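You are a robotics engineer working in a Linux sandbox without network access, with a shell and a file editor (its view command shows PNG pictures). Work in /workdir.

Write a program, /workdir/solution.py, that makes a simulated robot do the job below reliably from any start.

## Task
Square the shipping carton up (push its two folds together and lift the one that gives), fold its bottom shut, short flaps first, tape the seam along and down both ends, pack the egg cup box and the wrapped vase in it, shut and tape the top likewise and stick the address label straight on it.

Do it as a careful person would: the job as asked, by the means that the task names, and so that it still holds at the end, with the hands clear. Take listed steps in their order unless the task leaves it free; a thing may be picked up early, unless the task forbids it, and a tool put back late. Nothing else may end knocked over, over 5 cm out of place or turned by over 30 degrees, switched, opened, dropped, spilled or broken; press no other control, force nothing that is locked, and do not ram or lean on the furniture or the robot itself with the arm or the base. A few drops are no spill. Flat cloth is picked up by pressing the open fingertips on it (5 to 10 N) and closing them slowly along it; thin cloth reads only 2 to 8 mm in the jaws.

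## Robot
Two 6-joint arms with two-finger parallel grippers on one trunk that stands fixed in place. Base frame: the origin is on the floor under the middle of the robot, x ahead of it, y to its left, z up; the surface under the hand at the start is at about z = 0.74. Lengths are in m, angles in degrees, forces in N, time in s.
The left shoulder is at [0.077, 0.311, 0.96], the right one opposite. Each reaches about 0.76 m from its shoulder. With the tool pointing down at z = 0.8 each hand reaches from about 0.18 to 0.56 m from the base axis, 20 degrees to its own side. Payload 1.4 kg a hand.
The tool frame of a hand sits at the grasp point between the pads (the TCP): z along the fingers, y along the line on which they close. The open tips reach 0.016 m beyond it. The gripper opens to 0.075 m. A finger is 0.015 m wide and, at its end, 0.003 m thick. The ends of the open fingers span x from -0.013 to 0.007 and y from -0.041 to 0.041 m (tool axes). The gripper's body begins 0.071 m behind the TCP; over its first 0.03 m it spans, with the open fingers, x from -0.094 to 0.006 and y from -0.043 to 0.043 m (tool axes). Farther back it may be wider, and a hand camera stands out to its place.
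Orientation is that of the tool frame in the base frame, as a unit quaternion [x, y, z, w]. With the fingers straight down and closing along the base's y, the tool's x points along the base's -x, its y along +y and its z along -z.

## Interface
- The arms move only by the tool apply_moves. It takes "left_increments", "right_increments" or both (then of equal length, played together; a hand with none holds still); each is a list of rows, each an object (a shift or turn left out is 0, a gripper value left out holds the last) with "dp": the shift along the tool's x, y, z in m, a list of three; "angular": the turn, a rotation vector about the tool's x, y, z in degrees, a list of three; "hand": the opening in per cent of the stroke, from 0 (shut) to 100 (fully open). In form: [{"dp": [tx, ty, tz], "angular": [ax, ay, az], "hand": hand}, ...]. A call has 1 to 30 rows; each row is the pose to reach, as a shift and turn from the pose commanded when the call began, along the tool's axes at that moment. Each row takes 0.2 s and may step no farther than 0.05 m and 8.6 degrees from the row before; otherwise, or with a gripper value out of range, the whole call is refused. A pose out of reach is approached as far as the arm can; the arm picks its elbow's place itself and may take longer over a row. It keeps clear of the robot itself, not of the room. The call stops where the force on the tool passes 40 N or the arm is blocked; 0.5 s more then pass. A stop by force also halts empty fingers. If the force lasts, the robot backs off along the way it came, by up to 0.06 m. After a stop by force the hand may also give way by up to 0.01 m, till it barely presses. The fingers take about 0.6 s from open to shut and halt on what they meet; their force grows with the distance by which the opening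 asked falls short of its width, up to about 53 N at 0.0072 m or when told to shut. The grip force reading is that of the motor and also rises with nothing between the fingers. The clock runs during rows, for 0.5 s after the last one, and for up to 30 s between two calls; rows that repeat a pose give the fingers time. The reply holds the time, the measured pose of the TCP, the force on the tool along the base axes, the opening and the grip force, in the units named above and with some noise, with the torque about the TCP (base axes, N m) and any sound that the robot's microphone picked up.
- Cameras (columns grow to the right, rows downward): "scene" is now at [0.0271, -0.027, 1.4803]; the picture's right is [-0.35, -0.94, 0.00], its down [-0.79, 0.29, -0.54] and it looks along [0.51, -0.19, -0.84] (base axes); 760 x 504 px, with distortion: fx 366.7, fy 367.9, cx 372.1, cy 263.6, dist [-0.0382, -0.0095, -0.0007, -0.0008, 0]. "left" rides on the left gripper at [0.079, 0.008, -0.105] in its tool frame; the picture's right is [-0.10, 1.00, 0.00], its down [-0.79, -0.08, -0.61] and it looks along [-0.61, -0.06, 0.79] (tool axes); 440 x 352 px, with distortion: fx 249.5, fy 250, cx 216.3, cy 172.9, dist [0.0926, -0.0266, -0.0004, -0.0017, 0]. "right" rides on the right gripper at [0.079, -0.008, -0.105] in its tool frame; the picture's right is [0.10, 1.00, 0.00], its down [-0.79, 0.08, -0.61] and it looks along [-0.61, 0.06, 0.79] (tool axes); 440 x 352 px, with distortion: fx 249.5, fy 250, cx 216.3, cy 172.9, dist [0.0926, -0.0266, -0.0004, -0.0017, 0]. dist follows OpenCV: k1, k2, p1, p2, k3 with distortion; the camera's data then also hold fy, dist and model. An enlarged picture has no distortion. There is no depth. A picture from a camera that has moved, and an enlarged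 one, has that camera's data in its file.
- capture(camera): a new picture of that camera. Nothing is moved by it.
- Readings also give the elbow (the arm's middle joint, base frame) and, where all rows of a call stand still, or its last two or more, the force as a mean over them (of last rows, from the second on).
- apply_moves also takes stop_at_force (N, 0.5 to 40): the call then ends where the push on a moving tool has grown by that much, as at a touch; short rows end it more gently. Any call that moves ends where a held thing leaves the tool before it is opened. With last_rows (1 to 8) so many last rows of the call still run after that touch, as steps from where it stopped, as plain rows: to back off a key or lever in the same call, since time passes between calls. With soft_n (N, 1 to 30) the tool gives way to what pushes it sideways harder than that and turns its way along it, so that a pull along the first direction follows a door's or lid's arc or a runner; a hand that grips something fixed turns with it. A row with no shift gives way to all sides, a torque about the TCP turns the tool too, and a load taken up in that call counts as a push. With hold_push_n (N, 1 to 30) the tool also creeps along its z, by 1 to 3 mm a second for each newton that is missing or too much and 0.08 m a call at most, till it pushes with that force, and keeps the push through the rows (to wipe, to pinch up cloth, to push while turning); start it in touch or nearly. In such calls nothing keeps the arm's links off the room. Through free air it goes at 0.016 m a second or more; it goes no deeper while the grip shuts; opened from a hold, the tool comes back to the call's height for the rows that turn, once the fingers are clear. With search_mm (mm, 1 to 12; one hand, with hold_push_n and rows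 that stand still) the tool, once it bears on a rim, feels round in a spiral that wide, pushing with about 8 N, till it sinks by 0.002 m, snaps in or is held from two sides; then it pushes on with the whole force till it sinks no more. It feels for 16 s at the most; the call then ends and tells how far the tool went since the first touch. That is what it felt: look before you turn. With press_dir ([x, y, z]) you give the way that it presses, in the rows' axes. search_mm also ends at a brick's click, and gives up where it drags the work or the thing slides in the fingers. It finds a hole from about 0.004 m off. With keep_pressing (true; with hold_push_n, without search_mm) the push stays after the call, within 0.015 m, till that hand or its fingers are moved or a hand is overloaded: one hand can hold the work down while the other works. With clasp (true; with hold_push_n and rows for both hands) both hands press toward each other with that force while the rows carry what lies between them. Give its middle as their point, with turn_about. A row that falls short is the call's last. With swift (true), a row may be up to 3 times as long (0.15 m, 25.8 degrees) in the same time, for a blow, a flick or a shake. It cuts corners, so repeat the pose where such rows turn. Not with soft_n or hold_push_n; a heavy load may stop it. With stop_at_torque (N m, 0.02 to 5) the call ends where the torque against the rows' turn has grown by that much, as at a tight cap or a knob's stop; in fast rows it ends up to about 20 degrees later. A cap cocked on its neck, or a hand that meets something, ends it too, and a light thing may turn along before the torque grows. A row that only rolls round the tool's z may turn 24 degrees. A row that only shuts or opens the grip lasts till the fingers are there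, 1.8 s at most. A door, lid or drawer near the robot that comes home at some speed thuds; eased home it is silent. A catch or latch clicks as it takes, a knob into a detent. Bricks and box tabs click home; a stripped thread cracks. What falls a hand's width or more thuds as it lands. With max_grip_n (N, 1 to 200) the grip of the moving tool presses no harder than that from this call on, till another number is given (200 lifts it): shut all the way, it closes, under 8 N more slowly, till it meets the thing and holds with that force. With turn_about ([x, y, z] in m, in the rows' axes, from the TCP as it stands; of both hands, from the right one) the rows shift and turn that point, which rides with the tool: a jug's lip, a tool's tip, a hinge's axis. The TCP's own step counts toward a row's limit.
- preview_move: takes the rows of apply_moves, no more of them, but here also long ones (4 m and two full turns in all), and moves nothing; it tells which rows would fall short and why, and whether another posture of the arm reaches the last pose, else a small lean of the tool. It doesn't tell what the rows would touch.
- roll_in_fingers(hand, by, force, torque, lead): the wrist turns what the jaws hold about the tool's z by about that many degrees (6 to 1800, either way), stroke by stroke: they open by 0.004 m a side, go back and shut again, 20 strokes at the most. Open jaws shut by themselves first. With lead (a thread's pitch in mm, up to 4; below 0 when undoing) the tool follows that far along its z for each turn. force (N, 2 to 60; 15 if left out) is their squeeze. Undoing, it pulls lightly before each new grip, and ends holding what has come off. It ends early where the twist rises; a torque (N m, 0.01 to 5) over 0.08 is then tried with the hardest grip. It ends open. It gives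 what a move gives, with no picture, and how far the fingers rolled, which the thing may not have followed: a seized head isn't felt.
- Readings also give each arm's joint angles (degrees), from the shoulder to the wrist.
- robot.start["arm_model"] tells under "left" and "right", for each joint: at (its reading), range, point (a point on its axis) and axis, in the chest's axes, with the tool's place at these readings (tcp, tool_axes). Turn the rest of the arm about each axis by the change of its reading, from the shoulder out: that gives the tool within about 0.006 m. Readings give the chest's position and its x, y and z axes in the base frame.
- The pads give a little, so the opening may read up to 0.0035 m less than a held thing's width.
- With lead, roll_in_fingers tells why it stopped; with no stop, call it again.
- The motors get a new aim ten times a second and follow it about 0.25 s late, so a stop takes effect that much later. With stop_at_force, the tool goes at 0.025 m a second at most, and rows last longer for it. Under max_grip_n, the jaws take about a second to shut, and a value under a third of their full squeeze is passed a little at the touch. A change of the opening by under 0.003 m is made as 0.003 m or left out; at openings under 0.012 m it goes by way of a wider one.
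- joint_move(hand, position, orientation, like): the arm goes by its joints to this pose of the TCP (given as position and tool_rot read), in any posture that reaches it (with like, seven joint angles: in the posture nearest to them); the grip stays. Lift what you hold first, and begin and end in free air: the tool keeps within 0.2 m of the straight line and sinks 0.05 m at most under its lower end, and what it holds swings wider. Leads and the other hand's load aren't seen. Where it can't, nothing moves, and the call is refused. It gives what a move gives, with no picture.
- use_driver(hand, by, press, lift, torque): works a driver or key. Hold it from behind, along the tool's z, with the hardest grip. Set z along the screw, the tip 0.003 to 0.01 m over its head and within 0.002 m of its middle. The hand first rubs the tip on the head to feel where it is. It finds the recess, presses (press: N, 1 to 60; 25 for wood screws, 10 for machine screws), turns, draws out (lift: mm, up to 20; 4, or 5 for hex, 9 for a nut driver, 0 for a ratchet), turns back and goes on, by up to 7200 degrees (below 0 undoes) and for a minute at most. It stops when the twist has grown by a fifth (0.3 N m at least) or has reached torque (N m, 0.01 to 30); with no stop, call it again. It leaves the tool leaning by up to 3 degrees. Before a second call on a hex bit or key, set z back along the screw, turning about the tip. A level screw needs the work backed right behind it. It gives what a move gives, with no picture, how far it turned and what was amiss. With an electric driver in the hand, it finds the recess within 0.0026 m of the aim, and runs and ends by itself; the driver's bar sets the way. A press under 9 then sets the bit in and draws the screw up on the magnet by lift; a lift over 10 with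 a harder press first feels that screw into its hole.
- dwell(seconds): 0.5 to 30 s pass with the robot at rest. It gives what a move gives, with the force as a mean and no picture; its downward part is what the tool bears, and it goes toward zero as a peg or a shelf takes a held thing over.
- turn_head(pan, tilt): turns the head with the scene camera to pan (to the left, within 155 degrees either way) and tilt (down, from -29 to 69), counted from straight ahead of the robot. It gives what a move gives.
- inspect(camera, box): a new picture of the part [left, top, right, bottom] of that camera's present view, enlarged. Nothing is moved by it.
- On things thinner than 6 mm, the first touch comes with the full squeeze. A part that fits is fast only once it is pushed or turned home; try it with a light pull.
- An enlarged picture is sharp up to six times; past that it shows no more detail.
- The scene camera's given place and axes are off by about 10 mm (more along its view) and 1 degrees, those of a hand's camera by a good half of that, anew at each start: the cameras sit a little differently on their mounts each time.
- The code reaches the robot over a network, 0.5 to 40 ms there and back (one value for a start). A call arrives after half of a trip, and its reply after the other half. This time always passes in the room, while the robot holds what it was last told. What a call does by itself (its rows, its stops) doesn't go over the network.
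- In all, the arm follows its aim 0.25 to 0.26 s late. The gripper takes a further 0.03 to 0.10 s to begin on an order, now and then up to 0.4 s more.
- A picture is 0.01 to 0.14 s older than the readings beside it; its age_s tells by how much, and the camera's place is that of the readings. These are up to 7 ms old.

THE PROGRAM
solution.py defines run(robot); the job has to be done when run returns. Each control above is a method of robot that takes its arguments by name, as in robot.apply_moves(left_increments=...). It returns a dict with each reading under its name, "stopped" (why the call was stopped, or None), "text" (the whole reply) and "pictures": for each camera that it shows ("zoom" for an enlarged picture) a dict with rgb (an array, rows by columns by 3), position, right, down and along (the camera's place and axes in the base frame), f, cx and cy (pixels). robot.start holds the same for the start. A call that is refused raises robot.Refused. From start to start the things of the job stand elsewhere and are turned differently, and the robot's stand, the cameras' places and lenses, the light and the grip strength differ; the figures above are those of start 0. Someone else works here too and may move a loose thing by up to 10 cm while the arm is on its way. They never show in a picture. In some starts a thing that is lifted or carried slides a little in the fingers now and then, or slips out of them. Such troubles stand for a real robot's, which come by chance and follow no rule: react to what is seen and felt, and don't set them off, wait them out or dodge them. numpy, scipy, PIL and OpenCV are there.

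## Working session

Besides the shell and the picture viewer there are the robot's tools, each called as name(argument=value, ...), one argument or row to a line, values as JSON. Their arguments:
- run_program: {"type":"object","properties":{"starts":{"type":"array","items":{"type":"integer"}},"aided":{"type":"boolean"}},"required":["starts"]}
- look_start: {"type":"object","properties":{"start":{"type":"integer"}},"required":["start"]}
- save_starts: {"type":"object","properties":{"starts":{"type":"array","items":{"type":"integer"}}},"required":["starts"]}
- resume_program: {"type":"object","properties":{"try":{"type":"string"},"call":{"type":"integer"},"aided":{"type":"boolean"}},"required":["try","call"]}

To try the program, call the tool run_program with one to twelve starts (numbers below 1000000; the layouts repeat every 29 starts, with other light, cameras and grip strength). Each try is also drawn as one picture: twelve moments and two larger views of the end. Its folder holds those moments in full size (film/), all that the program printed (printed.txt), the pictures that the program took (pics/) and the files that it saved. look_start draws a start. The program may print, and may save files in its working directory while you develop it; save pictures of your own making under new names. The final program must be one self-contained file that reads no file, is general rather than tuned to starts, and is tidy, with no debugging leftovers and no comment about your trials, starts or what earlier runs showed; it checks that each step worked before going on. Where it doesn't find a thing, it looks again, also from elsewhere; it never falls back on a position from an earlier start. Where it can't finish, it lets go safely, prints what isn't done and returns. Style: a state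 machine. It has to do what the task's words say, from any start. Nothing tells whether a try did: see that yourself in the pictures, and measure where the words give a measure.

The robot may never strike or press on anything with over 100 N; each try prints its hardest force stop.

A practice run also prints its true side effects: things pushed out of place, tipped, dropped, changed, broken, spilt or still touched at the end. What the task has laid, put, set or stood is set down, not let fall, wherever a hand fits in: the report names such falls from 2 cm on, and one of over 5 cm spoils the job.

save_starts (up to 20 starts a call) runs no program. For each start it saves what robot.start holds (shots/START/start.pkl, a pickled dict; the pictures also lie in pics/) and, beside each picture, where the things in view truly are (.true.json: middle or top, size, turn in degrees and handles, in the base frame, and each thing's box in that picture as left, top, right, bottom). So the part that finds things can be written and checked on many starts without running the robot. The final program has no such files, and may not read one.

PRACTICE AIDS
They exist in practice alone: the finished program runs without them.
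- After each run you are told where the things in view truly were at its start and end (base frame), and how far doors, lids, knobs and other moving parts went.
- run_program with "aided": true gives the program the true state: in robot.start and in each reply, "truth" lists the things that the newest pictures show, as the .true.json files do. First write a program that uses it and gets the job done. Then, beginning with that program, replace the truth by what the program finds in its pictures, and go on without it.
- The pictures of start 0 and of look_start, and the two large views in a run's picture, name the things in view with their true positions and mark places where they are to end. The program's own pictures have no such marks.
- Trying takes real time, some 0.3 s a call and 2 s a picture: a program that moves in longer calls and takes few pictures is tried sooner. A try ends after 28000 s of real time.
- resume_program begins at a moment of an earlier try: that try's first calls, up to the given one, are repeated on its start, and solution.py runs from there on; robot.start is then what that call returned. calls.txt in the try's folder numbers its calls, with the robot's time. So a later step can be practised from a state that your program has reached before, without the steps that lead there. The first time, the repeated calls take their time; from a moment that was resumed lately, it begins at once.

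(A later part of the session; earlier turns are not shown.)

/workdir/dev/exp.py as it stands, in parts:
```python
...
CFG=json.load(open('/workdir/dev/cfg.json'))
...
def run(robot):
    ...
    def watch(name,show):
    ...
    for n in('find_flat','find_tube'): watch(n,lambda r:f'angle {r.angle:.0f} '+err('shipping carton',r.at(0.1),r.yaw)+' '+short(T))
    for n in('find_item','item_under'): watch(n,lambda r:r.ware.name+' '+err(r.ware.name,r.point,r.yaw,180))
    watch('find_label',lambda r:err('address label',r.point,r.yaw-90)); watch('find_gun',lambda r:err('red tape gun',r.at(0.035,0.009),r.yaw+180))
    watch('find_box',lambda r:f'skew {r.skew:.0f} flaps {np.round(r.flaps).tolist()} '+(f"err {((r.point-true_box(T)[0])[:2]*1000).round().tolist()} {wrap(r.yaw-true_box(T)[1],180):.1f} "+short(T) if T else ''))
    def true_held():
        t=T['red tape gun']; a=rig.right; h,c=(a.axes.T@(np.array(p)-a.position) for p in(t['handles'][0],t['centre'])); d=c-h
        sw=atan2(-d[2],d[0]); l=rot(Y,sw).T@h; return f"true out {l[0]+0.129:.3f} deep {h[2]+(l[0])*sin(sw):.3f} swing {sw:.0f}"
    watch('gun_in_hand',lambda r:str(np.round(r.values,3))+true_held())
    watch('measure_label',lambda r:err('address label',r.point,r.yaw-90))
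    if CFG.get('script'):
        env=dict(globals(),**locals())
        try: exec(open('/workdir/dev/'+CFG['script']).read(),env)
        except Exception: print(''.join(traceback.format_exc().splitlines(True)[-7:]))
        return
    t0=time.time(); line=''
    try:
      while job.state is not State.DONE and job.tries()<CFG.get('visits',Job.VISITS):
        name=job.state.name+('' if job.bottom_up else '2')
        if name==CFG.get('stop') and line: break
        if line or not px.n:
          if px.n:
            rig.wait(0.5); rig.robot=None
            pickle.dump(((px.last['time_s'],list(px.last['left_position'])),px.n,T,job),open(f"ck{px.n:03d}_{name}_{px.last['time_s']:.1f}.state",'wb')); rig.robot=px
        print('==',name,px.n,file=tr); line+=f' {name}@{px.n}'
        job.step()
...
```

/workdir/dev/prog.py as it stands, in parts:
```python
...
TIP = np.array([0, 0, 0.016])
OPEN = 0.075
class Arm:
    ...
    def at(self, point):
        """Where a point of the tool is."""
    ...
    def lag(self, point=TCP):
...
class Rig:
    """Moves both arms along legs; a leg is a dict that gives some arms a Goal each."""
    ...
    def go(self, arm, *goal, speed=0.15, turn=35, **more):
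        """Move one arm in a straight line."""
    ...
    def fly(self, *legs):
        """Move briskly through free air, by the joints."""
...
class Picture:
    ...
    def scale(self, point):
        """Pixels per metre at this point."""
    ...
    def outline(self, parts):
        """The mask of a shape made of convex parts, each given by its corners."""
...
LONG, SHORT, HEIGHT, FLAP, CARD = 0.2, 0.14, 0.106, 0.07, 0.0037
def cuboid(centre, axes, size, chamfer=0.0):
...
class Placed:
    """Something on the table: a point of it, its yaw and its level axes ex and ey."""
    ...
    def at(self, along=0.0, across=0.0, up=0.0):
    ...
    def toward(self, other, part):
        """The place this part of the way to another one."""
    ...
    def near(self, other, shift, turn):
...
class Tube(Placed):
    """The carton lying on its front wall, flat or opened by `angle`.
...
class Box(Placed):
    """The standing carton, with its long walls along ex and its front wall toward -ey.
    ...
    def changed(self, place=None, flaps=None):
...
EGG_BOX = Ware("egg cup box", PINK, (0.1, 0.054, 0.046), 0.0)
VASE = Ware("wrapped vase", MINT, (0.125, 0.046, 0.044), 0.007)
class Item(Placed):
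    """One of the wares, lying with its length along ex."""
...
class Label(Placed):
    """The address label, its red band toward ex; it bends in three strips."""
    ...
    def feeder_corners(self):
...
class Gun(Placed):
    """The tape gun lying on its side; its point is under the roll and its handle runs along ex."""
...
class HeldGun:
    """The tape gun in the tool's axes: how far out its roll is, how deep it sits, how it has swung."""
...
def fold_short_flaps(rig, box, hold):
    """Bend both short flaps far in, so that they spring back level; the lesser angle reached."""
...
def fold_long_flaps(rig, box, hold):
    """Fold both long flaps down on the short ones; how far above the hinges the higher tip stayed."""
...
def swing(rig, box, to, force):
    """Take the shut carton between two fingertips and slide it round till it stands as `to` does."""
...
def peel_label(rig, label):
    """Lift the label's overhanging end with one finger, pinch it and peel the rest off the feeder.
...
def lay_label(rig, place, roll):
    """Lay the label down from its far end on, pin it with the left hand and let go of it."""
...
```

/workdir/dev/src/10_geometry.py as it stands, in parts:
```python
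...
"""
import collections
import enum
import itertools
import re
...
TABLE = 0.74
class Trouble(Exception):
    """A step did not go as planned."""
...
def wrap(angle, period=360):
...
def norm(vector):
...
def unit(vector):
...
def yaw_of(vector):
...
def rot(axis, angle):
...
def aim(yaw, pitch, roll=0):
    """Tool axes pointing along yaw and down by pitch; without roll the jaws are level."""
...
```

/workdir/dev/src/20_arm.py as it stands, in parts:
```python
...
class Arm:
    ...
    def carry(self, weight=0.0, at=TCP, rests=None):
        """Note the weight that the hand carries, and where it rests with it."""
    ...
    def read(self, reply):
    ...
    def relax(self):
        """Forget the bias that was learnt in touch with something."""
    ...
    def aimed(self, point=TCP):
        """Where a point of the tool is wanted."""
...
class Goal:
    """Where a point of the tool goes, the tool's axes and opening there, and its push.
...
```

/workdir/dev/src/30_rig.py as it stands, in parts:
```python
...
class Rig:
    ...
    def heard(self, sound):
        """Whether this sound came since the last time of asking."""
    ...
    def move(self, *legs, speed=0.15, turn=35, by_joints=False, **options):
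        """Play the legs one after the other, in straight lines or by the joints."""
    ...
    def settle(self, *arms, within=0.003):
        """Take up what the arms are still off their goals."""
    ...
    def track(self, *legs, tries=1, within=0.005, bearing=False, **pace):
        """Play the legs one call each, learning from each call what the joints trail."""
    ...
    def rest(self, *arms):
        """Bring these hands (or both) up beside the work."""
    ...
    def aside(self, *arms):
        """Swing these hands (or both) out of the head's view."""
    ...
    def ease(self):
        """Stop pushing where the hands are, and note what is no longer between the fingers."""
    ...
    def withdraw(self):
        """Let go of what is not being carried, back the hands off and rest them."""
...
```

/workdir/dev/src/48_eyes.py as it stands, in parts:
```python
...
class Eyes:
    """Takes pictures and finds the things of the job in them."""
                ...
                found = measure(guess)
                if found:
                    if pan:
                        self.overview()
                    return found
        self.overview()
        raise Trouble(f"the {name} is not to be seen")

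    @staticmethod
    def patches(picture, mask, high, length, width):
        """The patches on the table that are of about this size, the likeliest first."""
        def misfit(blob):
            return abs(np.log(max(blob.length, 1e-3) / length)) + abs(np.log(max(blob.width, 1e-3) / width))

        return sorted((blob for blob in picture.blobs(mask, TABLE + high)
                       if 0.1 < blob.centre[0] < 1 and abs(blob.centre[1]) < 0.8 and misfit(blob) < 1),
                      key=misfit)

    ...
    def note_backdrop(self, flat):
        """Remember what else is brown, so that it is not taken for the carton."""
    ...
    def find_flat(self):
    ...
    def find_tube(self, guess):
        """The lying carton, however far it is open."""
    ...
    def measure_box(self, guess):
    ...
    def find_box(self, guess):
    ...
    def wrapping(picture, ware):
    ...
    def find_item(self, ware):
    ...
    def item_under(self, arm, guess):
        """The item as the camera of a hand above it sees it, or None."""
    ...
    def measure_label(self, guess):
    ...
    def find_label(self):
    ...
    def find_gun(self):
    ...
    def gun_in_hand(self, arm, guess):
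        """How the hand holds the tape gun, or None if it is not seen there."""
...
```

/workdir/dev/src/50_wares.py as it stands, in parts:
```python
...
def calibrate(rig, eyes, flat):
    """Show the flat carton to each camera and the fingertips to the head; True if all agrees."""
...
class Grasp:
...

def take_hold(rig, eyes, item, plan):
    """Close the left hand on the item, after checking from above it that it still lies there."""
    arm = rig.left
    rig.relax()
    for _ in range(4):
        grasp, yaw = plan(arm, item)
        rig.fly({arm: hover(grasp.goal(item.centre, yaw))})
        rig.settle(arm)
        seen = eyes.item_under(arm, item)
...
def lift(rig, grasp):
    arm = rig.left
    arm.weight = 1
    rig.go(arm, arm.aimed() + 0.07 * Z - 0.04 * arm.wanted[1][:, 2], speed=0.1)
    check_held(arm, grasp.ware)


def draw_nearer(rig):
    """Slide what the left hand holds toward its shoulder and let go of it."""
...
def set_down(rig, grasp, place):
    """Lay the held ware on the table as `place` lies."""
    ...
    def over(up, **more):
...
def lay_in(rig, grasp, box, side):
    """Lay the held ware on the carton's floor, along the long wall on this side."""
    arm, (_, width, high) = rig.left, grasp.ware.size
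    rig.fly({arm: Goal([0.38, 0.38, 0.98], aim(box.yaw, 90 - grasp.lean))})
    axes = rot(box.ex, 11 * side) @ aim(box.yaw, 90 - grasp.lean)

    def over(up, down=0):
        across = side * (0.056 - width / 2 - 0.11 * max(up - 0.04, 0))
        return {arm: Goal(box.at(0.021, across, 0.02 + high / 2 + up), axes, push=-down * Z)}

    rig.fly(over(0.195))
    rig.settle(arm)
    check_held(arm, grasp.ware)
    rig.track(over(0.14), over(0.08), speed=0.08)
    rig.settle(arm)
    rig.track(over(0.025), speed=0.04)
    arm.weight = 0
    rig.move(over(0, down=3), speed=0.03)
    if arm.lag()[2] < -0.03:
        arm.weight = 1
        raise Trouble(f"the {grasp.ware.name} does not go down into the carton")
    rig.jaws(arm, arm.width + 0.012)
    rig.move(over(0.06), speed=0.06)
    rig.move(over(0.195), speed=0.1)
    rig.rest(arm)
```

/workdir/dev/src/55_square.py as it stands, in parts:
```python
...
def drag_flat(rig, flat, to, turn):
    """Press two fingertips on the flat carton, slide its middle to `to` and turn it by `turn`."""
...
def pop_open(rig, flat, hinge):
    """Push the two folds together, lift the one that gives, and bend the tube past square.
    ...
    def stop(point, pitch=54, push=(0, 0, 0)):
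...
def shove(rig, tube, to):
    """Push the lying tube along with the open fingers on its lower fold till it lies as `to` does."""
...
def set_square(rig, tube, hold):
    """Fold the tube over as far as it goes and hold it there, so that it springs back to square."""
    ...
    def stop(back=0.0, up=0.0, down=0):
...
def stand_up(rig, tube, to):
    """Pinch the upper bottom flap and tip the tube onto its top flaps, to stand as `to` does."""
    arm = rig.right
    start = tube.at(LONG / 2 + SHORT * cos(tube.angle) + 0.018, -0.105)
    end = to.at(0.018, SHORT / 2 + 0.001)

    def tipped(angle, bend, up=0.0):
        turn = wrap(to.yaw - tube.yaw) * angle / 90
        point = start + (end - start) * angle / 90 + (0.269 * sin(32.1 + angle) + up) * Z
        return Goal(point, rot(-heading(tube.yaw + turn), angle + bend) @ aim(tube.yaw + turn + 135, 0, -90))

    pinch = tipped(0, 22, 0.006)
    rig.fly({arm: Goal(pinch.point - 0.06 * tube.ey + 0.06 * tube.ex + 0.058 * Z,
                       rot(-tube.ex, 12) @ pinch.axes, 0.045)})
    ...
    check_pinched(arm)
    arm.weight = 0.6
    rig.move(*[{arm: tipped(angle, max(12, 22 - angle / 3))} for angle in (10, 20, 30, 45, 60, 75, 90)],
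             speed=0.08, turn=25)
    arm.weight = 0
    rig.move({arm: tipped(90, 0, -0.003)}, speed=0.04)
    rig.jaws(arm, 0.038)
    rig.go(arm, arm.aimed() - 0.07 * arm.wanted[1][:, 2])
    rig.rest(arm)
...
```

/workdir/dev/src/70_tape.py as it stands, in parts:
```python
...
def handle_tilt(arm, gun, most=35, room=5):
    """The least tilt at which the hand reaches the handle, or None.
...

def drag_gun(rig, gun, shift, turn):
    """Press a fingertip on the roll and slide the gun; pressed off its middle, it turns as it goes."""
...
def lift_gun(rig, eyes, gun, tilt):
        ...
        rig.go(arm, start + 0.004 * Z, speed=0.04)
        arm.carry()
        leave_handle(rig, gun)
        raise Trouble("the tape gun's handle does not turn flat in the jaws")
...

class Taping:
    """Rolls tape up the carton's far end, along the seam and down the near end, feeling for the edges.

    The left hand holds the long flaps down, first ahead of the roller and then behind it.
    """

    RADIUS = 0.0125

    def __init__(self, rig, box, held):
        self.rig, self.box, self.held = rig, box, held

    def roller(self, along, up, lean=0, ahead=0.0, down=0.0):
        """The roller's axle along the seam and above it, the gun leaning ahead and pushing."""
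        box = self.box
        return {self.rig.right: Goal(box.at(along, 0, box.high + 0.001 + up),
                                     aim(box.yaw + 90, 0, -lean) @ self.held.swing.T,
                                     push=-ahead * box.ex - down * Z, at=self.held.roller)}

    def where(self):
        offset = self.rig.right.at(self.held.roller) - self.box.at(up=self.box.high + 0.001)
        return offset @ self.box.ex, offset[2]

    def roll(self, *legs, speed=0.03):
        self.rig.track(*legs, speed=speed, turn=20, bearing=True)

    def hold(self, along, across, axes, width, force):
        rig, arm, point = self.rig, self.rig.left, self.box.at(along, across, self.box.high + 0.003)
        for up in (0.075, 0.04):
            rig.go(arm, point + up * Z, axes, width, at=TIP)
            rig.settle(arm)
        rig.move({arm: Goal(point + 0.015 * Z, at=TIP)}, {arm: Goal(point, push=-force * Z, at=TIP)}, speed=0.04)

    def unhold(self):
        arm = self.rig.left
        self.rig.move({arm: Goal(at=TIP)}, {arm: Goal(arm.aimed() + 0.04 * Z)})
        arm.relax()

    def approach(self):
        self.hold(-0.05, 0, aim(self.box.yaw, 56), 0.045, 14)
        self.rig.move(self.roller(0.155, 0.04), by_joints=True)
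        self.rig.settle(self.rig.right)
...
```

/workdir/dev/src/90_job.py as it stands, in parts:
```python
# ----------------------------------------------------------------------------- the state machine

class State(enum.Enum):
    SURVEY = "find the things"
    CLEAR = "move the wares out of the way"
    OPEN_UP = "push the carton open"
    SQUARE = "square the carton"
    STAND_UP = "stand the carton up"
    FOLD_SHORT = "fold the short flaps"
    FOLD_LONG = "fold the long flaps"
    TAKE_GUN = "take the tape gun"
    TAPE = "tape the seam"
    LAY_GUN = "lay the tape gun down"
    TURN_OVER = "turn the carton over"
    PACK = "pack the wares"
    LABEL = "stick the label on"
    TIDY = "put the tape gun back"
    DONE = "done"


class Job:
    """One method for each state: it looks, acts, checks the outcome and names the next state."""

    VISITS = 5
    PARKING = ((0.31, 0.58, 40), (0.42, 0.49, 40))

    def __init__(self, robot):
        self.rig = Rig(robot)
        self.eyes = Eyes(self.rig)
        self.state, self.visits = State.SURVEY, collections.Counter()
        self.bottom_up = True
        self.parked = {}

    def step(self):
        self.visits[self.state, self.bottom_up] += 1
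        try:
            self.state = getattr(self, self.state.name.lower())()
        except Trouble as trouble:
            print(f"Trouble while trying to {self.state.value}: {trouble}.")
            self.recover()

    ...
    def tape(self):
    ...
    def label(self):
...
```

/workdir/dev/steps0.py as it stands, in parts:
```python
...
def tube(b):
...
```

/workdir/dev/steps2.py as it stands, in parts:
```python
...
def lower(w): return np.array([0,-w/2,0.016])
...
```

```bash
cd /workdir; python - <<'E'
p='dev/src/70_tape.py'; s=open(p).read()
a=s.index('class Taping:')
s=s[:a]+'''class Taping:
    """Rolls tape up the carton's far end, along the seam and down the near end, feeling for the edges.

    The left hand holds the long flaps down, first ahead of the roller and then behind it.
    Each stage goes on from where the roller is, so that it can be taken up again after a stop.
    """

    RADIUS, START = 0.0125, -0.048

    def __init__(self, rig, box, held):
        self.rig, self.box, self.held, self.holding = rig, box, held, 0

    def roller(self, along, up, lean=0, ahead=0.0, down=0.0):
        """The roller's axle along the seam and above it, the gun leaning ahead and pushing."""
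        box = self.box
        return {self.rig.right: Goal(box.at(along, 0, box.high + 0.001 + up),
                                     aim(box.yaw + 90, 0, -lean) @ self.held.swing.T,
                                     push=-ahead * box.ex - down * Z, at=self.held.roller)}

    def where(self):
        offset = self.rig.right.at(self.held.roller) - self.box.at(up=self.box.high + 0.001)
        return offset @ self.box.ex, offset[2]

    def roll(self, *legs, speed=0.03):
        self.rig.track(*legs, speed=speed, turn=20, bearing=True)

    def hold(self, along, across, axes, width, force):
        rig, arm, point = self.rig, self.rig.left, self.box.at(along, across, self.box.high + 0.003)
        rig.go(arm, point + 0.075 * Z, axes, width, at=TIP)
        rig.track({arm: Goal(point + 0.04 * Z, at=TIP)})
        rig.settle(arm)
        self.holding = force
        rig.move({arm: Goal(point + 0.015 * Z, at=TIP)}, {arm: Goal(point, push=-force * Z, at=TIP)}, speed=0.04)

    def hold_again(self):
        self.holding *= 0.8
        self.rig.go(self.rig.left, push=-self.holding * Z, at=TIP)

    def unhold(self):
        arm, self.holding = self.rig.left, 0
        self.rig.move({arm: Goal(at=TIP)}, {arm: Goal(arm.aimed() + 0.04 * Z)})
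        arm.relax()

    def approach(self):
        self.hold(-0.05, 0, aim(self.box.yaw, 56), 0.045, 14)
        self.rig.move(self.roller(0.155, 0.04), by_joints=True)
        self.rig.settle(self.rig.right)

    def find_the_end(self):
        rig, wall = self.rig, LONG / 2 + 0.003 + self.RADIUS
        rig.track(self.roller(wall + 0.03, self.START), speed=0.08)
        rig.settle(rig.right)
        rig.move(self.roller(wall, self.START), self.roller(wall, self.START, 0, 4), speed=0.03)
        self.roll(self.roller(self.where()[0], self.START, 0, 4.5))
        if abs(self.where()[0] - wall) > 0.025:
            raise Trouble("the roller does not find the carton's end")

    def up_the_end(self):
        wall, start = self.where()
        for up in (up for up in (-0.036, -0.024, *np.arange(-0.012, 0.05, 0.005)) if up > start):
            self.roll(self.roller(wall, up, 0, 4.5))
            if self.where()[0] < wall - 0.008:
                break
        along, up = self.where()
        along, up = min(along, wall - 0.028), max(up, self.RADIUS)
        self.rig.move(self.roller(along, up), self.roller(along - 0.003, up, 0, 0, 3),
                      self.roller(along - 0.008, up, 0, 0, 7), speed=0.03)

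    def along_the_seam(self):
        def roll_through(*steps):
            start, up = self.where()
            self.roll(*[self.roller(along, up, lean, 0, 7) for along, lean in steps if along < start], speed=0.04)

        box, axes = self.box, aim(self.box.yaw - 33, 50)
        roll_through((0.06, 0), (0.037, 0), (0.015, 0))
        self.unhold()
        self.rig.go(self.rig.left, box.at(0.02, 0.2, box.high + 0.06), axes, 0, at=TIP)
        roll_through((-0.01, 12), (-0.035, 25), (-0.06, 38), (-0.083, 50))
        self.hold(0.055, 0.01, axes, 0, 12)

    def over_the_edge(self):
        rig = self.rig
        edge, top = self.where()
        rig.move(self.roller(edge, top, 55, 0, 4))
        for along in np.arange(edge - 0.006, -0.16, -0.006):
            self.roll(self.roller(along, top, 55, 0, 4))
            if self.where()[1] < top - 0.009:
                break
        along = self.where()[0] - 0.003
        rig.move(self.roller(along, top - 0.02, 55, 0, 2), self.roller(along, top - 0.03, 55, -1, 1),
                 self.roller(along, top - 0.033, 55, -4.5), speed=0.03)
        if self.where()[1] > top - 0.02:
            raise Trouble("the roller does not get over the carton's edge")
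        self.end = top - self.RADIUS - 0.072

    def down_the_end(self):
        """Roll down the near end, and lean the gun back till its blade takes the tape."""
        rig, (along, up) = self.rig, self.where()
        self.roll(*[self.roller(along, step, 58, -5) for step in np.linspace(up, self.end, 5)[1:]])
        (along, up), bias = self.where(), rig.right.bias
        rig.heard("snap")
        for lean in (50, 44, 38, 32, 25, 18):
            self.roll(self.roller(along, up, lean, -5))
            if rig.heard("snap"):
                break
        rig.right.bias = bias
        rig.move(self.roller(along, up, lean), self.roller(along - 0.04, up + 0.01, lean), speed=0.04)

    def lift_off(self):
        rig = self.rig
        self.unhold()
        rig.go(rig.left, rig.left.aimed() + 0.15 * Y + 0.04 * Z)
        rig.rest(rig.left)
        rig.move(self.roller(self.where()[0], 0.06, 20), speed=0.1)
        rig.rest(rig.right)


'''
s=s.replace("self.rig, self.box, self.held, self.holding = rig, box, held, 0","self.rig, self.box, self.held = rig, box, held\n        self.holding, self.end = 0, None")
open(p,'w').write(s)

p='dev/src/50_wares.py'; s=open(p).read()
s=s.replace('''def take_hold(rig, eyes, item, plan):''','''def seek(rig, eyes, ware):
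    """Find a ware with the head's camera, or else with that of the left hand."""
    arm = rig.left
    rig.aside(arm)
    try:
        return eyes.find_item(ware)
    except Trouble:
        for spot in np.array([(0.27, 0.6, 1), (0.42, 0.47, 1), (0.45, 0.27, 1), (0.38, 0.05, 1)]):
            rig.fly({arm: Goal(spot, aim(yaw_of(spot - arm.base), 70), OPEN)})
            seen = eyes.item_under(arm, Item(ware, *spot[:2], 0))
            if seen:
                return seen
        raise


def take_hold(rig, eyes, item, plan):''')
s=s.replace('''    arm.weight = 1
    rig.go(arm, arm.aimed() + 0.07''','''    arm.carry(1)
    rig.go(arm, arm.aimed() + 0.07''')
s=s.replace('''    arm.weight = 0
    rig.track(over(0, down=1)''','''    arm.carry()
    rig.track(over(0, down=1)''')
s=s.replace('''    arm.weight = 0
    rig.move(over(0, down=3), speed=0.03)
    if arm.lag()[2] < -0.03:
        arm.weight = 1
        raise Trouble(f"the {grasp.ware.name} does not go down into the carton")
''','''    rig.move(over(0, down=4), speed=0.03)
    if arm.lag()[2] < -0.03:
        raise Trouble(f"the {grasp.ware.name} does not go down into the carton")
    arm.carry()
''')
s=s.replace('''    rig.move(over(0.195), speed=0.1)
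    rig.rest(arm)
''','''    rig.move(over(0.195), speed=0.1)
''')
open(p,'w').write(s)

p='dev/src/55_square.py'; s=open(p).read()
s=s.replace("    arm.weight = 0.6\n","    arm.carry(0.6)\n").replace("    arm.weight = 0\n","    arm.carry()\n")
open(p,'w').write(s)

p='dev/src/48_eyes.py'; s=open(p).read()
s=s.replace('''    @staticmethod
    def paper(picture, point):''','''    def shows_inside(self, arm, ware, box):
        """Whether the camera of a hand above the open carton sees this ware in it."""
        picture = self.picture(arm)
        inside = picture.outline([cuboid(box.at(up=0.025), rot(Z, box.yaw), (LONG, SHORT, 0.05))])
        area = (inside * (self.wrapping(picture, ware) > 0)).sum() / picture.scale(box.at(up=0.04)) ** 2
        print("inside", area / ware.size[0] / ware.size[1])
        return area > 0.2 * ware.size[0] * ware.size[1]

    @staticmethod
    def paper(picture, point):''')
open(p,'w').write(s)

open('dev/src/90_job.py','w').write('''# ----------------------------------------------------------------------------- the state machine

class State(enum.Enum):
    SURVEY = "find the things"
    CLEAR = "move the wares out of the way"
    DRAW_IN = "draw the flat carton into place"
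    OPEN_UP = "push the carton open"
    SQUARE = "square the carton"
    STAND_UP = "stand the carton up"
    FOLD_SHORT = "fold the short flaps"
    FOLD_LONG = "fold the long flaps"
    TAKE_GUN = "take the tape gun"
    SET_GUN = "set the tape gun on the carton"
    TAPE_UP = "tape up the far end"
    TAPE_ALONG = "tape along the seam"
    TAPE_OVER = "tape over the near edge"
    TAPE_DOWN = "tape down the near end"
    CHECK_TAPE = "check the taped seam"
    LAY_GUN = "lay the tape gun down"
    TURN_OVER = "turn the carton over"
    PACK = "pack the wares"
    TAKE_LABEL = "take the label"
    STICK_LABEL = "stick the label on"
    TIDY = "put the tape gun back"
    DONE = "finish"


class Job:
    """One method for each state: it looks, acts, checks the outcome and names the next state.

    The states from FOLD_SHORT to LAY_GUN are run twice, for the bottom and for the top.
    """

    VISITS = 7
    TIED_BY_TAPE = (State.TAPE_UP, State.TAPE_ALONG, State.TAPE_OVER, State.TAPE_DOWN)
    PARKING = ((0.31, 0.58, 40), (0.42, 0.49, 40))

    def __init__(self, robot):
        self.rig = Rig(robot)
        self.eyes = Eyes(self.rig)
        self.state, self.visits, self.bottom_up = State.SURVEY, collections.Counter(), True
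        self.to_do = ["squaring the carton up", "shutting and taping its bottom", "packing the wares",
                      "shutting and taping its top", "sticking the label on", "putting the tape gun back"]
        self.parked = {}
        self.tube = self.box = self.grasp = self.taping = self.label = self.label_roll = None
        self.gun = self.gun_home = self.held = self.feeder_edge = None

    def tries(self):
        return self.visits[self.state, self.bottom_up]

    def step(self):
        self.visits[self.state, self.bottom_up] += 1
        try:
            self.state = getattr(self, self.state.name.lower())()
        except Trouble as trouble:
            print(f"Trouble while trying to {self.state.value}: {trouble}.")
            for _ in range(3):
                with contextlib.suppress(Trouble):
                    self.recover()
                    break

    def recover(self):
        """Get ready to try the state again; while tape ties the gun to the carton, stay on it."""
        self.rig.ease()
        if self.state in self.TIED_BY_TAPE:
            if self.rig.right.weight:
                self.taping.hold_again()
                return
            self.state = State.TAKE_GUN
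        self.rig.withdraw()

    def give_up(self):
        """Lay down what the hands carry, bring them clear and tell what is left."""
        rig, failed = self.rig, self.state
        with contextlib.suppress(Trouble):
            if self.state in self.TIED_BY_TAPE:
                self.taping.lift_off()
            if rig.right.weight:
                self.lay_gun()
        with contextlib.suppress(Trouble):
            if rig.left.weight:
                set_down(rig, self.grasp, self.parking_for(self.grasp.ware))
        with contextlib.suppress(Trouble):
            rig.ease()
            rig.withdraw()
        print(f"Could not {failed.value}. Not done: {', '.join(self.to_do)}.")

    # Making room and squaring up

    def survey(self):
        rig, eyes = self.rig, self.eyes
        rig.aside()
        if not calibrate(rig, eyes, eyes.find_flat()) and self.tries() < 2:
            return State.SURVEY
        rig.aside()
        self.tube = eyes.find_flat()
        eyes.note_backdrop(self.tube)
        self.gun_home = eyes.find_gun()
        self.label = eyes.find_label()
        self.feeder_edge = self.label.feeder_corners()[:, 1].max()
        return State.CLEAR

    def parking_for(self, ware):
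        return self.parked.get(ware) or Item(ware, *self.PARKING[len(self.parked)])

    def clear(self):
        rig, eyes = self.rig, self.eyes
        if not rig.left.weight:
            items = [seek(rig, eyes, ware) for ware in (EGG_BOX, VASE) if ware not in self.parked]
            self.grasp = take_hold(rig, eyes, min(items, key=lambda item: norm(item.point - rig.left.base)),
                                   plan_grasp)
            if not self.grasp.firm:
                draw_nearer(rig)
                return State.CLEAR
            lift(rig, self.grasp)
        place = self.parking_for(self.grasp.ware)
        set_down(rig, self.grasp, place)
        seen = eyes.item_under(rig.left, place)
        if not seen or norm(seen.point - place.point) > 0.03:
            raise Trouble(f"the {place.ware.name} is not where it was laid")
        self.parked[place.ware] = seen
        if len(self.parked) < 2:
            return State.CLEAR
        rig.rest()
        return State.DRAW_IN

    def draw_in(self):
        to = np.array([0.42, max(0.08, self.feeder_edge + 0.26), TABLE])
        for _ in range(8):
            self.tube = flat = self.eyes.find_flat()
            turn, far = wrap(-90 - flat.yaw), norm(to - flat.centre)
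            if abs(turn) < 4 and far < 0.015:
                return State.OPEN_UP
            drag_flat(self.rig, flat, to, 0 if far > 0.04 and abs(turn) > 25 else np.clip(turn, -45, 45))
        return State.DRAW_IN

    def open_up(self):
        flat = self.tube
        self.tube = Tube(*flat.at(-0.014)[:2], flat.yaw, 55)
        self.state = State.SQUARE
        pop_open(self.rig, flat, (0.0095, 0.008, 0.011)[(self.visits[State.OPEN_UP, True] - 1) % 3])
        return State.SQUARE

    def square(self):
        rig, eyes = self.rig, self.eyes
        self.tube = eyes.find_tube(self.tube)
        if self.tube.angle > 80:
            return State.STAND_UP
        if self.tube.angle < 25:
            return State.DRAW_IN
        to = Tube(self.tube.point[0], max(0.125, self.feeder_edge + 0.29), -90, self.tube.angle)
        if self.tube.point[1] > to.point[1] + 0.03:
            shove(rig, self.tube, to)
            self.tube = eyes.find_tube(to)
        set_square(rig, self.tube, 25)
        self.tube = Tube(*self.tube.at(-0.012)[:2], self.tube.yaw, 88)
        return State.SQUARE

    def stand_up(self):
        rig, eyes = self.rig, self.eyes
        self.box = Box(0.4, 0, -90, Box.ON_FLAPS, self.tube.angle - 90)
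        if self.tries() == 1 or not eyes.measure_box(self.box):
            self.tube = eyes.find_tube(self.tube)
            stand_up(rig, self.tube, self.box)
        self.box = eyes.find_box(self.box)
        self.to_do.pop(0)
        return State.FOLD_SHORT

    # Shutting and taping

    def bring(self, place, slide, *more):
        """Slide the standing carton to this place, unless it is there."""
        for _ in range(3):
            self.box = self.eyes.find_box(self.box)
            if self.box.near(place, 0.018, 5):
                return
            before, self.box = self.box, self.box.changed(place)
            slide(self.rig, before, place, *more)
        self.box = self.eyes.find_box(self.box)

    def fold_short(self):
        self.bring(Placed(0.412, 0.005, -90), swivel)
        reached = fold_short_flaps(self.rig, self.box, 15)
        self.box = self.box.changed(flaps=(90, 90, 0, 0))
        return State.FOLD_LONG if reached > 125 else State.FOLD_SHORT

    def fold_long(self):
        place = Placed(0.435, 0.015, -32)
        if self.box.flaps[3] < 25:
            self.bring(place, swivel)
        else:
            self.bring(place, swing, 3)
        self.box = self.box.changed(flaps=(90, 90, 30, 30))
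        short = fold_long_flaps(self.rig, self.box, 10)
        self.box = self.eyes.find_box(self.box.changed(flaps=(90, 90, 53, 53)))
        return State.TAKE_GUN if short < 0.02 and min(self.box.flaps[2:]) > 35 else State.FOLD_LONG

    def look_at_gun(self):
        self.rig.aside(self.rig.right)
        gun = self.eyes.find_gun()
        self.rig.rest(self.rig.right)
        return gun

    def take_gun(self):
        rig = self.rig
        if not rig.right.weight:
            self.gun = self.look_at_gun()
            tilt = handle_tilt(rig.right, self.gun)
            if not tilt:
                drag_gun(rig, self.gun, *pull_within_reach(rig.right, self.gun))
                return State.TAKE_GUN
            self.held = HeldGun()
            lift_gun(rig, self.eyes, self.gun, tilt)
        return State.SET_GUN

    def set_gun(self):
        rig, eyes = self.rig, self.eyes
        if not rig.right.weight:
            return State.TAKE_GUN
        self.box = eyes.find_box(self.box)
        self.taping = Taping(rig, self.box, self.held)
        self.taping.approach()
        self.held = self.taping.held = eyes.gun_in_hand(rig.right, self.held) or self.held
        self.taping.find_the_end()
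        return State.TAPE_UP

    def tape_up(self):
        self.taping.up_the_end()
        return State.TAPE_ALONG

    def tape_along(self):
        self.taping.along_the_seam()
        return State.TAPE_OVER

    def tape_over(self):
        self.taping.over_the_edge()
        return State.TAPE_DOWN

    def tape_down(self):
        self.taping.down_the_end()
        return State.CHECK_TAPE

    def check_tape(self):
        if self.taping.holding:
            self.taping.lift_off()
        self.box = self.eyes.find_box(self.box.changed(flaps=(90, 90, 75, 75)))
        if min(self.box.flaps[2:]) < 72:
            return State.SET_GUN
        self.box = self.box.changed(flaps=(90, 90, 90, 90))
        self.to_do.pop(0)
        return State.LAY_GUN

    def lay_gun(self):
        arm = self.rig.right
        if arm.weight:
            self.held = self.eyes.gun_in_hand(arm, self.held) or self.held
            for part in (0,) if self.bottom_up else np.linspace(1, 0, 11):
                place = self.gun.toward(self.gun_home, part)
                tilt = handle_tilt(arm, Gun(*place.at(self.held.values[0] - HeldGun.OUT)[:2], place.yaw), 42, 8)
                if tilt:
                    break
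            lay_gun(self.rig, self.held, place, tilt or 46)
        return State.TURN_OVER if self.bottom_up else State.TAKE_LABEL

    # Packing and finishing

    def turn_over(self):
        self.bring(Placed(0.43, 0.14, 20), swing, 3)
        turn_over(self.rig, self.box)
        self.box = Box(*self.box.point[:2], self.box.yaw, Box.ON_BOTTOM)
        self.bottom_up = False
        return State.PACK

    def pack(self):
        rig, eyes = self.rig, self.eyes
        ware = list(self.parked)[-1]
        self.box = eyes.find_box(self.box)
        if not rig.left.weight:
            if self.grasp.ware is ware and self.grasp.missing:
                self.parked[ware] = seek(rig, eyes, ware)
            self.grasp = take_hold(rig, eyes, self.parked[ware], packing_grasp)
            lift(rig, self.grasp)
        lay_in(rig, self.grasp, self.box, -1 if len(self.parked) > 1 else 1)
        if not eyes.shows_inside(rig.left, ware, self.box):
            raise Trouble(f"the {ware.name} is not in the carton")
        rig.rest(rig.left)
        del self.parked[ware]
        if self.parked:
            return State.PACK
        self.to_do.pop(0)
        return State.FOLD_SHORT

    def take_label(self):
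        rig, eyes = self.rig, self.eyes
        self.bring(Placed(0.45, 0.02, 22), swing, 4.5)
        rig.aside(rig.right)
        self.label = eyes.find_label()
        rig.rest(rig.right)
        self.label_roll = peel_label(rig, self.label)
        return State.STICK_LABEL

    def stick_label(self):
        place = Label(*self.box.at(0, -0.02)[:2], self.box.yaw, self.box.high + 0.001)
        lay_label(self.rig, place, self.label_roll)
        print(vars(self.eyes.measure_label(place)))
        self.to_do.pop(0)
        return State.TIDY

    def tidy(self):
        gun, home = self.look_at_gun(), self.gun_home
        if norm(gun.centre - home.centre) < 0.03 and abs(wrap(gun.yaw - home.yaw)) < 20:
            self.to_do.pop(0)
            return State.DONE
        drag_gun(self.rig, gun, home.point - gun.point, wrap(home.yaw - gun.yaw))
        return State.TIDY


def run(robot):
    job = Job(robot)
    while job.state is not State.DONE:
        if job.tries() >= Job.VISITS:
            job.give_up()
            return
        job.step()
'''.replace('''            if self.grasp.ware is ware and self.grasp.missing:
                self.parked[ware] = seek(rig, eyes, ware)
            self.grasp = take_hold(rig, eyes, self.parked[ware], packing_grasp)
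''','''            item, self.parked[ware] = self.parked[ware] or seek(rig, eyes, ware), None
            self.grasp = take_hold(rig, eyes, item, packing_grasp)
''').replace("return self.parked.get(ware) or Item(ware, *self.PARKING[len(self.parked)])","return Item(ware, *self.PARKING[[*self.parked, ware].index(ware)])"))

p='dev/src/70_tape.py'; s=open(p).read()
s=s.replace('''def drag_gun(rig''','''def pull_within_reach(arm, gun):
    """The shift and turn of the gun that bring its handle within reach."""
    way = unit((arm.base - gun.point) * (1, 1, 0))
    for far in np.arange(0.02, 0.075, 0.01):
        turn = np.clip(wrap(yaw_of(way) + 85 - gun.yaw), -280 * far, 0)
        if handle_tilt(arm, Gun(*(gun.point + far * way)[:2], gun.yaw + turn), room=20):
            break
    return far * way, turn


def drag_gun(rig''')
open(p,'w').write(s)
p='dev/src/10_geometry.py'; s=open(p).read()
s=s.replace("import collections\n","import collections\nimport contextlib\n"); open(p,'w').write(s)
E
sh dev/build.sh; cat dev/build.sh; cat dev/harness.py | head -40; ls runs/109_start0/*.state
```

```text
#!/bin/bash
cd /workdir; cat dev/src/[0-9]*.py > dev/prog.py
import re, pickle, json, numpy as np, cv2, os, glob
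np.set_printoptions(precision=3,suppress=True,linewidth=170)
class Proxy:
    "counts calls, keeps the newest truth, records replies"
    def __init__(s,robot,n=0):
        s.r=robot; s.n=n; s.truth={}; s.start=robot.start; s.Refused=robot.Refused; s.replay=getattr(robot,'replay',0) is True
        s.log=open('log.state','wb') if not s.replay else None; s.seen=set(); s.texts=open('texts.txt','w',buffering=1) if not s.replay else None; s.take('start',robot.start)
    def take(s,name,r):
        for t in r.get('truth') or []: s.truth[t['name']]=t
        for line in r.get('text','').splitlines():
            if 'heard' in line and line.replace('rip','').strip(' ,')[-1]!=':': print('  ~',s.n,line[:120])
        if name in('apply_moves','joint_move') and not s.replay:
            for line in r.get('text','').splitlines():
                key=re.sub(r'[-0-9.,\[\] ]+','#',line)
                if key not in s.seen: s.seen.add(key); print(s.n,line[:300],file=s.texts)
        if s.log:
            k={a:b for a,b in r.items() if a not in('text','arm_model')}
            k['pictures']={c:dict(p,rgb=p['rgb'][::40,::40].copy(),shape=p['rgb'].shape) for c,p in (r.get('pictures') or {}).items()}
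            pickle.dump((name,s.n,k),s.log); s.log.flush()
        s.last=r; return r
    def __getattr__(s,name):
        def f(**k):
            s.n+=1
            return s.take(name,getattr(s.r,name)(**k))
        return f
def replies(folder):
    f=open(folder+'/log.state','rb'); out=[]; files=sorted(glob.glob(folder+'/pics/*_zoom.png'),key=lambda n:int(os.path.basename(n).split('_')[0]))
    while True:
        try: name,n,r=pickle.load(f)
        except EOFError: return out
        for c,p in r['pictures'].items():
            if c=='zoom' and name!='start':
                while files:
                    fn=files.pop(0); im=cv2.imread(fn)[:,:,::-1]
                    if im.shape==p['shape'] and np.abs(im[::40,::40].astype(int)-p['rgb']).mean()<1: p['rgb']=np.ascontiguousarray(im); p['file']=fn; break
                else: return out
            else: p['rgb']=np.zeros(p['shape'],np.uint8)
        out.append((name,n,r))
class Replay:
    replay=True; Refused=KeyError
runs/109_start0/ck171_STAND_UP_217.4.state
runs/109_start0/ck187_FOLD_SHORT_243.6.state
runs/109_start0/ck223_FOLD_LONG_303.1.state
runs/109_start0/ck260_TAKE_GUN_357.6.state
runs/109_start0/ck278_TAKE_GUN_380.7.state
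runs/109_start0/ck297_TAKE_GUN_404.8.state
runs/109_start0/ck319_TAPE_435.8.state
runs/109_start0/ck364_TAPE_497.4.state
runs/109_start0/ck377_TAPE_513.6.state
runs/109_start0/ck391_TAPE_530.5.state
runs/109_start0/log.state
```

```bash
cd /workdir; python - <<'E'
p='dev/exp.py'; s=open(p).read()
s=s.replace("    watch('measure_label'","    watch('measure_gun',lambda r:'')\n    watch('measure_label'")
s=s.replace("        job.step()\n","        job.step()\n")
s=s.replace("job.tries()<CFG.get('visits',Job.VISITS):","job.tries()<CFG.get('visits',Job.VISITS)+(2 if job.state.name in('CLEAR','TAKE_GUN','SQUARE') else 0):")
open(p,'w').write(s)
E
echo '{"snap":{},"visits":2,"film":1,"away":0,"stop":"PACK2"}' > dev/cfg.json
```

```text
(no output)
```

resume_program(
  try="109_start0",
  call=297,
  aided=true,
)

```text
start 0: the program ran to its end; ended at 502 s after 77 calls; force stops 0; side effects: pot carton back bottom is still touched; parcel gun is still touched; picture: runs/110_start0/film.png
truly, at the start (base frame, m): shipping carton middle [0.418, -0.008, 0.742], turned -100.0 degrees; egg cup box middle [0.435, 0.176, 0.763], turned -57.0 degrees; shipping carton inside top [0.372, 0.001, 0.813], turned -100.0 degrees; wrapped vase middle [0.605, 0.137, 0.762], turned 7.0 degrees; address label middle [0.317, -0.351, 0.815], turned -76.0 degrees; shipping carton back bottom flap middle [0.305, -0.129, 0.751], turned to 0.0 degrees (shut 90.0, open 0.0); shipping carton back wall middle [0.393, -0.146, 0.751], turned to 178.0 degrees (shut 90.0, open 0.0); shipping carton front bottom flap middle [0.331, 0.008, 0.742], turned to 0.0 degrees (shut 90.0, open 0.0); shipping carton left bottom flap middle [0.34, 0.037, 0.748], turned to 0.0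 degrees (shut 90.0, open 0.0); shipping carton back top flap middle [0.48, -0.162, 0.751], turned to 0.0 degrees (shut 90.0, open 0.0); label feeder middle [0.342, -0.344, 0.777], turned -76.0 degrees; shipping carton left wall middle [0.424, 0.022, 0.748], turned to 2.0 degrees (shut 90.0, open 0.0); shipping carton front top flap middle [0.506, -0.024, 0.742], turned to 0.0 degrees (shut 90.0, open 0.0); shipping carton left top flap middle [0.507, 0.006, 0.748], turned to 0.0 degrees (shut 90.0, open 0.0); red tape gun middle [0.593, -0.413, 0.769], turned 114.0 degrees
truly, at the end (base frame, m): shipping carton middle [0.394, -0.045, 0.864], turned -31.0 degrees; egg cup box middle [0.313, 0.583, 0.763], turned 41.0 degrees; shipping carton inside top [0.431, 0.017, 0.911], turned -31.0 degrees; address label middle [0.317, -0.351, 0.815], turned -76.0 degrees; shipping carton right bottom flap middle [0.491, -0.018, 0.913], turned to 90.8 degrees (shut 90.0, open 0.0); shipping carton back bottom flap middle [0.456, 0.044, 0.917], turned to 90.3 degrees (shut 90.0, open 0.0); shipping carton front bottom flap middle [0.412, -0.014, 0.917], turned to 90.3 degrees (shut 90.0, open 0.0); red tape gun middle [0.223, -0.645, 1.023], turned -135.0 degrees; shipping carton back wall middle [0.474, 0.075, 0.864], turned to 92.8 degrees (shut 90.0, open 0.0); shipping carton right wall middle [0.521, -0.038, 0.864], turned to 87.2 degrees (shut 90.0, open 0.0); shipping carton left bottom flap middle [0.377, 0.048, 0.913], turned to 90.6 degrees (shut 90.0, open 0.0); shipping carton left wall middle [0.347, 0.068, 0.864], turned to 87.2 degrees (shut 90.0, open 0.0); shipping carton right top flap middle [0.521, -0.038, 0.779], turned to 0.0 degrees (shut 90.0, open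 0.0); shipping carton back top flap middle [0.474, 0.074, 0.775], turned to 1.7 degrees (shut 90.0, open 0.0); shipping carton front top flap middle [0.394, -0.044, 0.775], turned to 0.2 degrees (shut 90.0, open 0.0); shipping carton left top flap middle [0.347, 0.068, 0.779], turned to -0.0 degrees (shut 90.0, open 0.0)
truly, parts that move: shipping carton back bottom flap turns from 90 (shut) to 0 (open) degrees: 0 at the start, -15.9 to 90.4 on the way, 90.3 at the end; shipping carton back wall turns from 90 (shut) to 0 (open) degrees: 178 at the start, 87.3 to 178 on the way, 92.8 at the end; shipping carton front bottom flap turns from 90 (shut) to 0 (open) degrees: 0 at the start, -1.8 to 90.4 on the way, 90.3 at the end; shipping carton left bottom flap turns from 90 (shut) to 0 (open) degrees: 0 at the start, 0 to 150.5 on the way, 90.6 at the end; shipping carton back top flap turns from 90 (shut) to 0 (open) degrees: 0 at the start, -1.6 to 3 on the way, 1.7 at the end; shipping carton left wall turns from 90 (shut) to 0 (open) degrees: 2 at the start, 2 to 92.7 on the way, 87.2 at the end; shipping carton front top flap turns from 90 (shut) to 0 (open) degrees: 0 at the start, -0.5 to 1.5 on the way, 0.2 at the end; shipping carton left top flap turns from 90 (shut) to 0 (open) degrees: 0 at the start, 0 to 0 on the way, -0 at the end
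resumed 109_start0/ck297_TAKE_GUN_404.8.state
Trouble while trying to tape over the near edge: the roller does not get over the carton's edge.
  ~ 365 heard: rip, snap
Trouble while trying to tape over the near edge: the right hand is held off its way.
 TAKE_GUN@297 SET_GUN@316 TAPE_UP@329 TAPE_ALONG@337 TAPE_OVER@350 TAPE_OVER@369 -> TAPE_OVER 374 239s bb=90 fb=90 lb=90 lw=87 rb=90 front [0.394, -0.045, 0.864] -31/90
```

```bash
cd /workdir; cut -c1-200 runs/110_start0/trace.txt; ls runs/110_start0
```

```text
== TAKE_GUN 297
298 look_at_gun:2158 | r [0.206,-0.558,0.995] d[-4,2,-5] r1 F[-1,1,-1] w0.0
300 measure_gun ([0.543, -0.376], -71) 
300 find_gun ([0.543, -0.376], -71) err [-10.0, 0.0] -0.6
301 look_at_gun:2160 | r [0.33,-0.361,1.002] d[0,-1,2] r1 F[1,1,1] w0.0
302 lift_gun:1712 | r [0.542,-0.478,0.831] d[-3,-2,0] r1 F[-3,3,0] w74.8
303 measure_gun ([0.553, -0.376], -71) 
304 lift_gun:1716 | r [0.57,-0.468,0.762] d[-3,-2,-1] r1 F[-4,1,0] w74.8
305 lift_gun:1717 | r [0.594,-0.458,0.795] d[-1,0,-1] r0 F[-3,1,1] w74.8
306 lift_gun:1718 | r [0.581,-0.467,0.748] d[4,-3,3] r1 F[-2,0,0] w74.8
307 lift_gun:1718 | r [0.578,-0.465,0.743] d[1,0,-2] r0 F[1,-1,1] w74.8
308 lift_gun:1718 | r [0.585,-0.462,0.742] d[-2,-1,0] r0 F[-5,2,1] w74.8
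309 lift_gun:1718 | r [0.596,-0.455,0.742] d[0,3,1] r0 F[-3,2,2] w74.8
310 lift_gun:1719 | r [0.599,-0.454,0.742] d[3,3,1] r0 F[1,-1,6] w42.1
311 lift_gun:1721 | r [0.608,-0.451,0.765] d[2,3,0] r1 F[3,0,4] w35.1
312 lift_gun:1727 | r [0.583,-0.458,0.823] d[1,5,-12] r1 F[4,-2,-4] w21.8
313 lift_gun:1733 | r [0.542,-0.476,0.902] d[2,1,-13] r2 F[3,-1,-4] w21.8
314 lift_gun:1734 | r [0.5,-0.25,1.045] d[0,0,-5] r1 F[2,-1,-4] w21.8
== SET_GUN 316
317 find_box ([0.431, 0.015], -32) skew -3 flaps [84.0, 90.0, 54.0, 54.0] err [-1.0, -1.0] -0.8 bb=53 fb=53 lb=90 lw=87 rb=90 front [0.392, -0.044, 0.864] -31/90
318 hold:1790 | l [0.386,0.041,0.991] d[-2,0,-6] r0 F[-1,1,-1] w45.2
319 hold:1791 | l [0.387,0.043,0.962] d[-1,1,0] r1 F[-1,0,1] w45.4
320 hold:1794 | l [0.392,0.041,0.924] d[3,-1,2] r1 F[-1,0,18] w44.7
321 approach:1807 | r [0.565,-0.069,0.961] d[3,-1,1] r1 F[-3,0,-4] w21.8
322 gun_in_hand False [ 0.091 -0.015  1.887]true out 0.086 deep -0.008 swing 3
323 find_the_end:1812 | r [0.544,-0.066,0.865] d[-10,-3,-7] r3 F[1,0,-4] w21.8
324 find_the_end:1813 | r [0.596,-0.07,1.072] d[3,0,3] r1 F[1,1,-2] w21.8
325 find_the_end:1813 | r [0.594,-0.069,1.071] d[1,1,1] r1 F[2,0,-4] w21.8
326 find_the_end:1814 | r [0.521,-0.044,0.86] d[-8,3,-12] r2 F[5,-1,-4] w21.8
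327 roll:1786 | r [0.519,-0.043,0.871] d[-2,-1,-1] r1 F[6,-2,-5] w21.8
== TAPE_UP 329
330 roll:1786 | r [0.519,-0.044,0.88] d[-1,-2,-4] r0 F[4,-4,-5] w21.8
331 roll:1786 | r [0.52,-0.042,0.897] d[0,0,1] r0 F[3,-3,-6] w21.8
332 roll:1786 | r [0.52,-0.041,0.907] d[0,0,-1] r0 F[4,-3,-6] w21.8
333 roll:1786 | r [0.518,-0.039,0.917] d[-2,3,4] r1 F[2,-3,-4] w21.8
334 roll:1786 | r [0.476,-0.017,0.927] d[-45,25,9] r8 F[-2,1,-3] w21.8
335 up_the_end:1827 | r [0.467,-0.015,0.925] d[-3,-5,-8] r2 F[3,0,1] w21.8
== TAPE_ALONG 337
338 roll:1786 | r [0.463,-0.007,0.925] d[0,-2,0] r1 F[2,0,2] w21.8
339 roll:1786 | r [0.445,0.008,0.924] d[1,1,0] r0 F[2,0,2] w21.8
340 unhold:1802 | l [0.386,0.044,0.983] d[5,-2,8] r2 F[0,0,-1] w45.2
341 along_the_seam:1838 | l [0.562,0.178,0.979] d[8,5,0] r2 F[-3,0,-2] w0.0
342 roll:1786 | r [0.418,0.019,0.924] d[-4,-1,-1] r1 F[2,0,2] w21.8
343 roll:1786 | r [0.396,0.034,0.923] d[-5,0,-2] r1 F[0,1,2] w21.8
344 roll:1786 | r [0.377,0.044,0.921] d[-3,-3,-3] r1 F[-1,-1,4] w21.8
345 roll:1786 | r [0.359,0.058,0.921] d[-1,-1,-4] r1 F[0,0,2] w21.8
346 hold:1790 | l [0.48,-0.006,0.99] d[-3,-1,-7] r1 F[-2,1,0] w0.0
347 hold:1791 | l [0.482,-0.005,0.964] d[-1,1,2] r1 F[2,0,1] w0.0
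348 hold:1794 | l [0.477,-0.0,0.924] d[-6,6,2] r3 F[-3,2,18] w0.0
== TAPE_OVER 350
351 over_the_edge:1845 | r [0.362,0.057,0.921] d[1,-2,1] r2 F[1,-1,1] w21.8
352 roll:1786 | r [0.36,0.054,0.921] d[4,-8,1] r2 F[2,-5,0] w21.8
353 roll:1786 | r [0.357,0.052,0.922] d[7,-13,1] r2 F[4,-9,-1] w21.8
354 roll:1786 | r [0.355,0.051,0.922] d[9,-18,2] r4 F[4,-14,0] w21.8
355 roll:1786 | r [0.352,0.051,0.923] d[11,-21,2] r4 F[8,-17,0] w21.8
356 roll:1786 | r [0.349,0.052,0.923] d[14,-23,2] r5 F[11,-20,0] w21.8
357 roll:1786 | r [0.349,0.052,0.923] d[19,-26,2] r5 F[9,-20,1] w21.8
358 roll:1786 | r [0.349,0.052,0.923] d[24,-29,2] r5 F[10,-19,0] w21.8
359 roll:1786 | r [0.349,0.052,0.923] d[29,-32,2] r5 F[10,-20,0] w21.8
360 roll:1786 | r [0.349,0.052,0.923] d[34,-36,2] r5 F[10,-21,1] w21.8
361 roll:1786 | r [0.349,0.052,0.923] d[39,-39,2] r5 F[10,-20,0] w21.8
362 roll:1786 | r [0.349,0.052,0.923] d[44,-42,2] r5 F[11,-20,1] w21.8
363 roll:1786 | r [0.349,0.052,0.923] d[49,-45,2] r6 F[9,-21,0] w21.8
364 over_the_edge:1851 | r [0.349,0.052,0.923] d[-4,-12,35] r6 F[11,-20,0] w21.8
365 recover:2023 | l [0.473,0.008,0.94] d[0,-2,4] r1 F[-1,1,4] w0.0 | r [0.337,0.039,1.072] d[91,-110,6] r19 F[2,1,-4] w21.8
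366 recover:2023 | l [0.473,0.008,0.94] d[0,0,0] r0 F[-1,0,2] w0.0 | r [0.396,-0.1,1.077] d[58,-139,5] r20 F[1,1,-4] w21.8
367 recover:2023 | l [0.473,0.008,0.94] d[0,0,0] r0 F[1,0,1] w0.0 | r [0.403,-0.252,1.065] d[7,-152,-12] r20 F[0,0,-6] w21.8
== TAPE_OVER 369
370 over_the_edge:1845 | r [0.483,-0.262,0.858] d[-56,-209,-78] r28 F[-1,0,-4] w21.8
371 recover:2023 | l [0.473,0.008,0.941] d[0,0,1] r0 F[0,0,1] w0.0 | r [0.444,-0.314,1.005] d[-16,-178,-9] r22 F[1,-1,-6] w21.8
372 recover:2023 | l [0.473,0.008,0.94] d[0,0,1] r0 F[2,0,1] w0.0 | r [0.374,-0.476,1.006] d[-70,-162,1] r21 F[0,0,-5] w21.8
373 recover:2023 | l [0.473,0.008,0.94] d[0,0,1] r0 F[0,0,1] w0.0 | r [0.255,-0.608,1.041] d[-119,-132,36] r20 F[-2,2,-5] w21.8
calls.txt
ck316_SET_GUN_434.6.state
ck329_TAPE_UP_450.0.state
ck337_TAPE_ALONG_458.3.state
ck350_TAPE_OVER_479.3.state
ck369_TAPE_OVER_495.4.state
film
film.png
log.state
pics
printed.txt
s315_TAKE_GUN.png
s328_SET_GUN.png
s336_TAPE_UP.png
s349_TAPE_ALONG.png
s368_TAPE_OVER.png
s374_TAPE_OVER.png
solution.py
texts.txt
trace.txt
```

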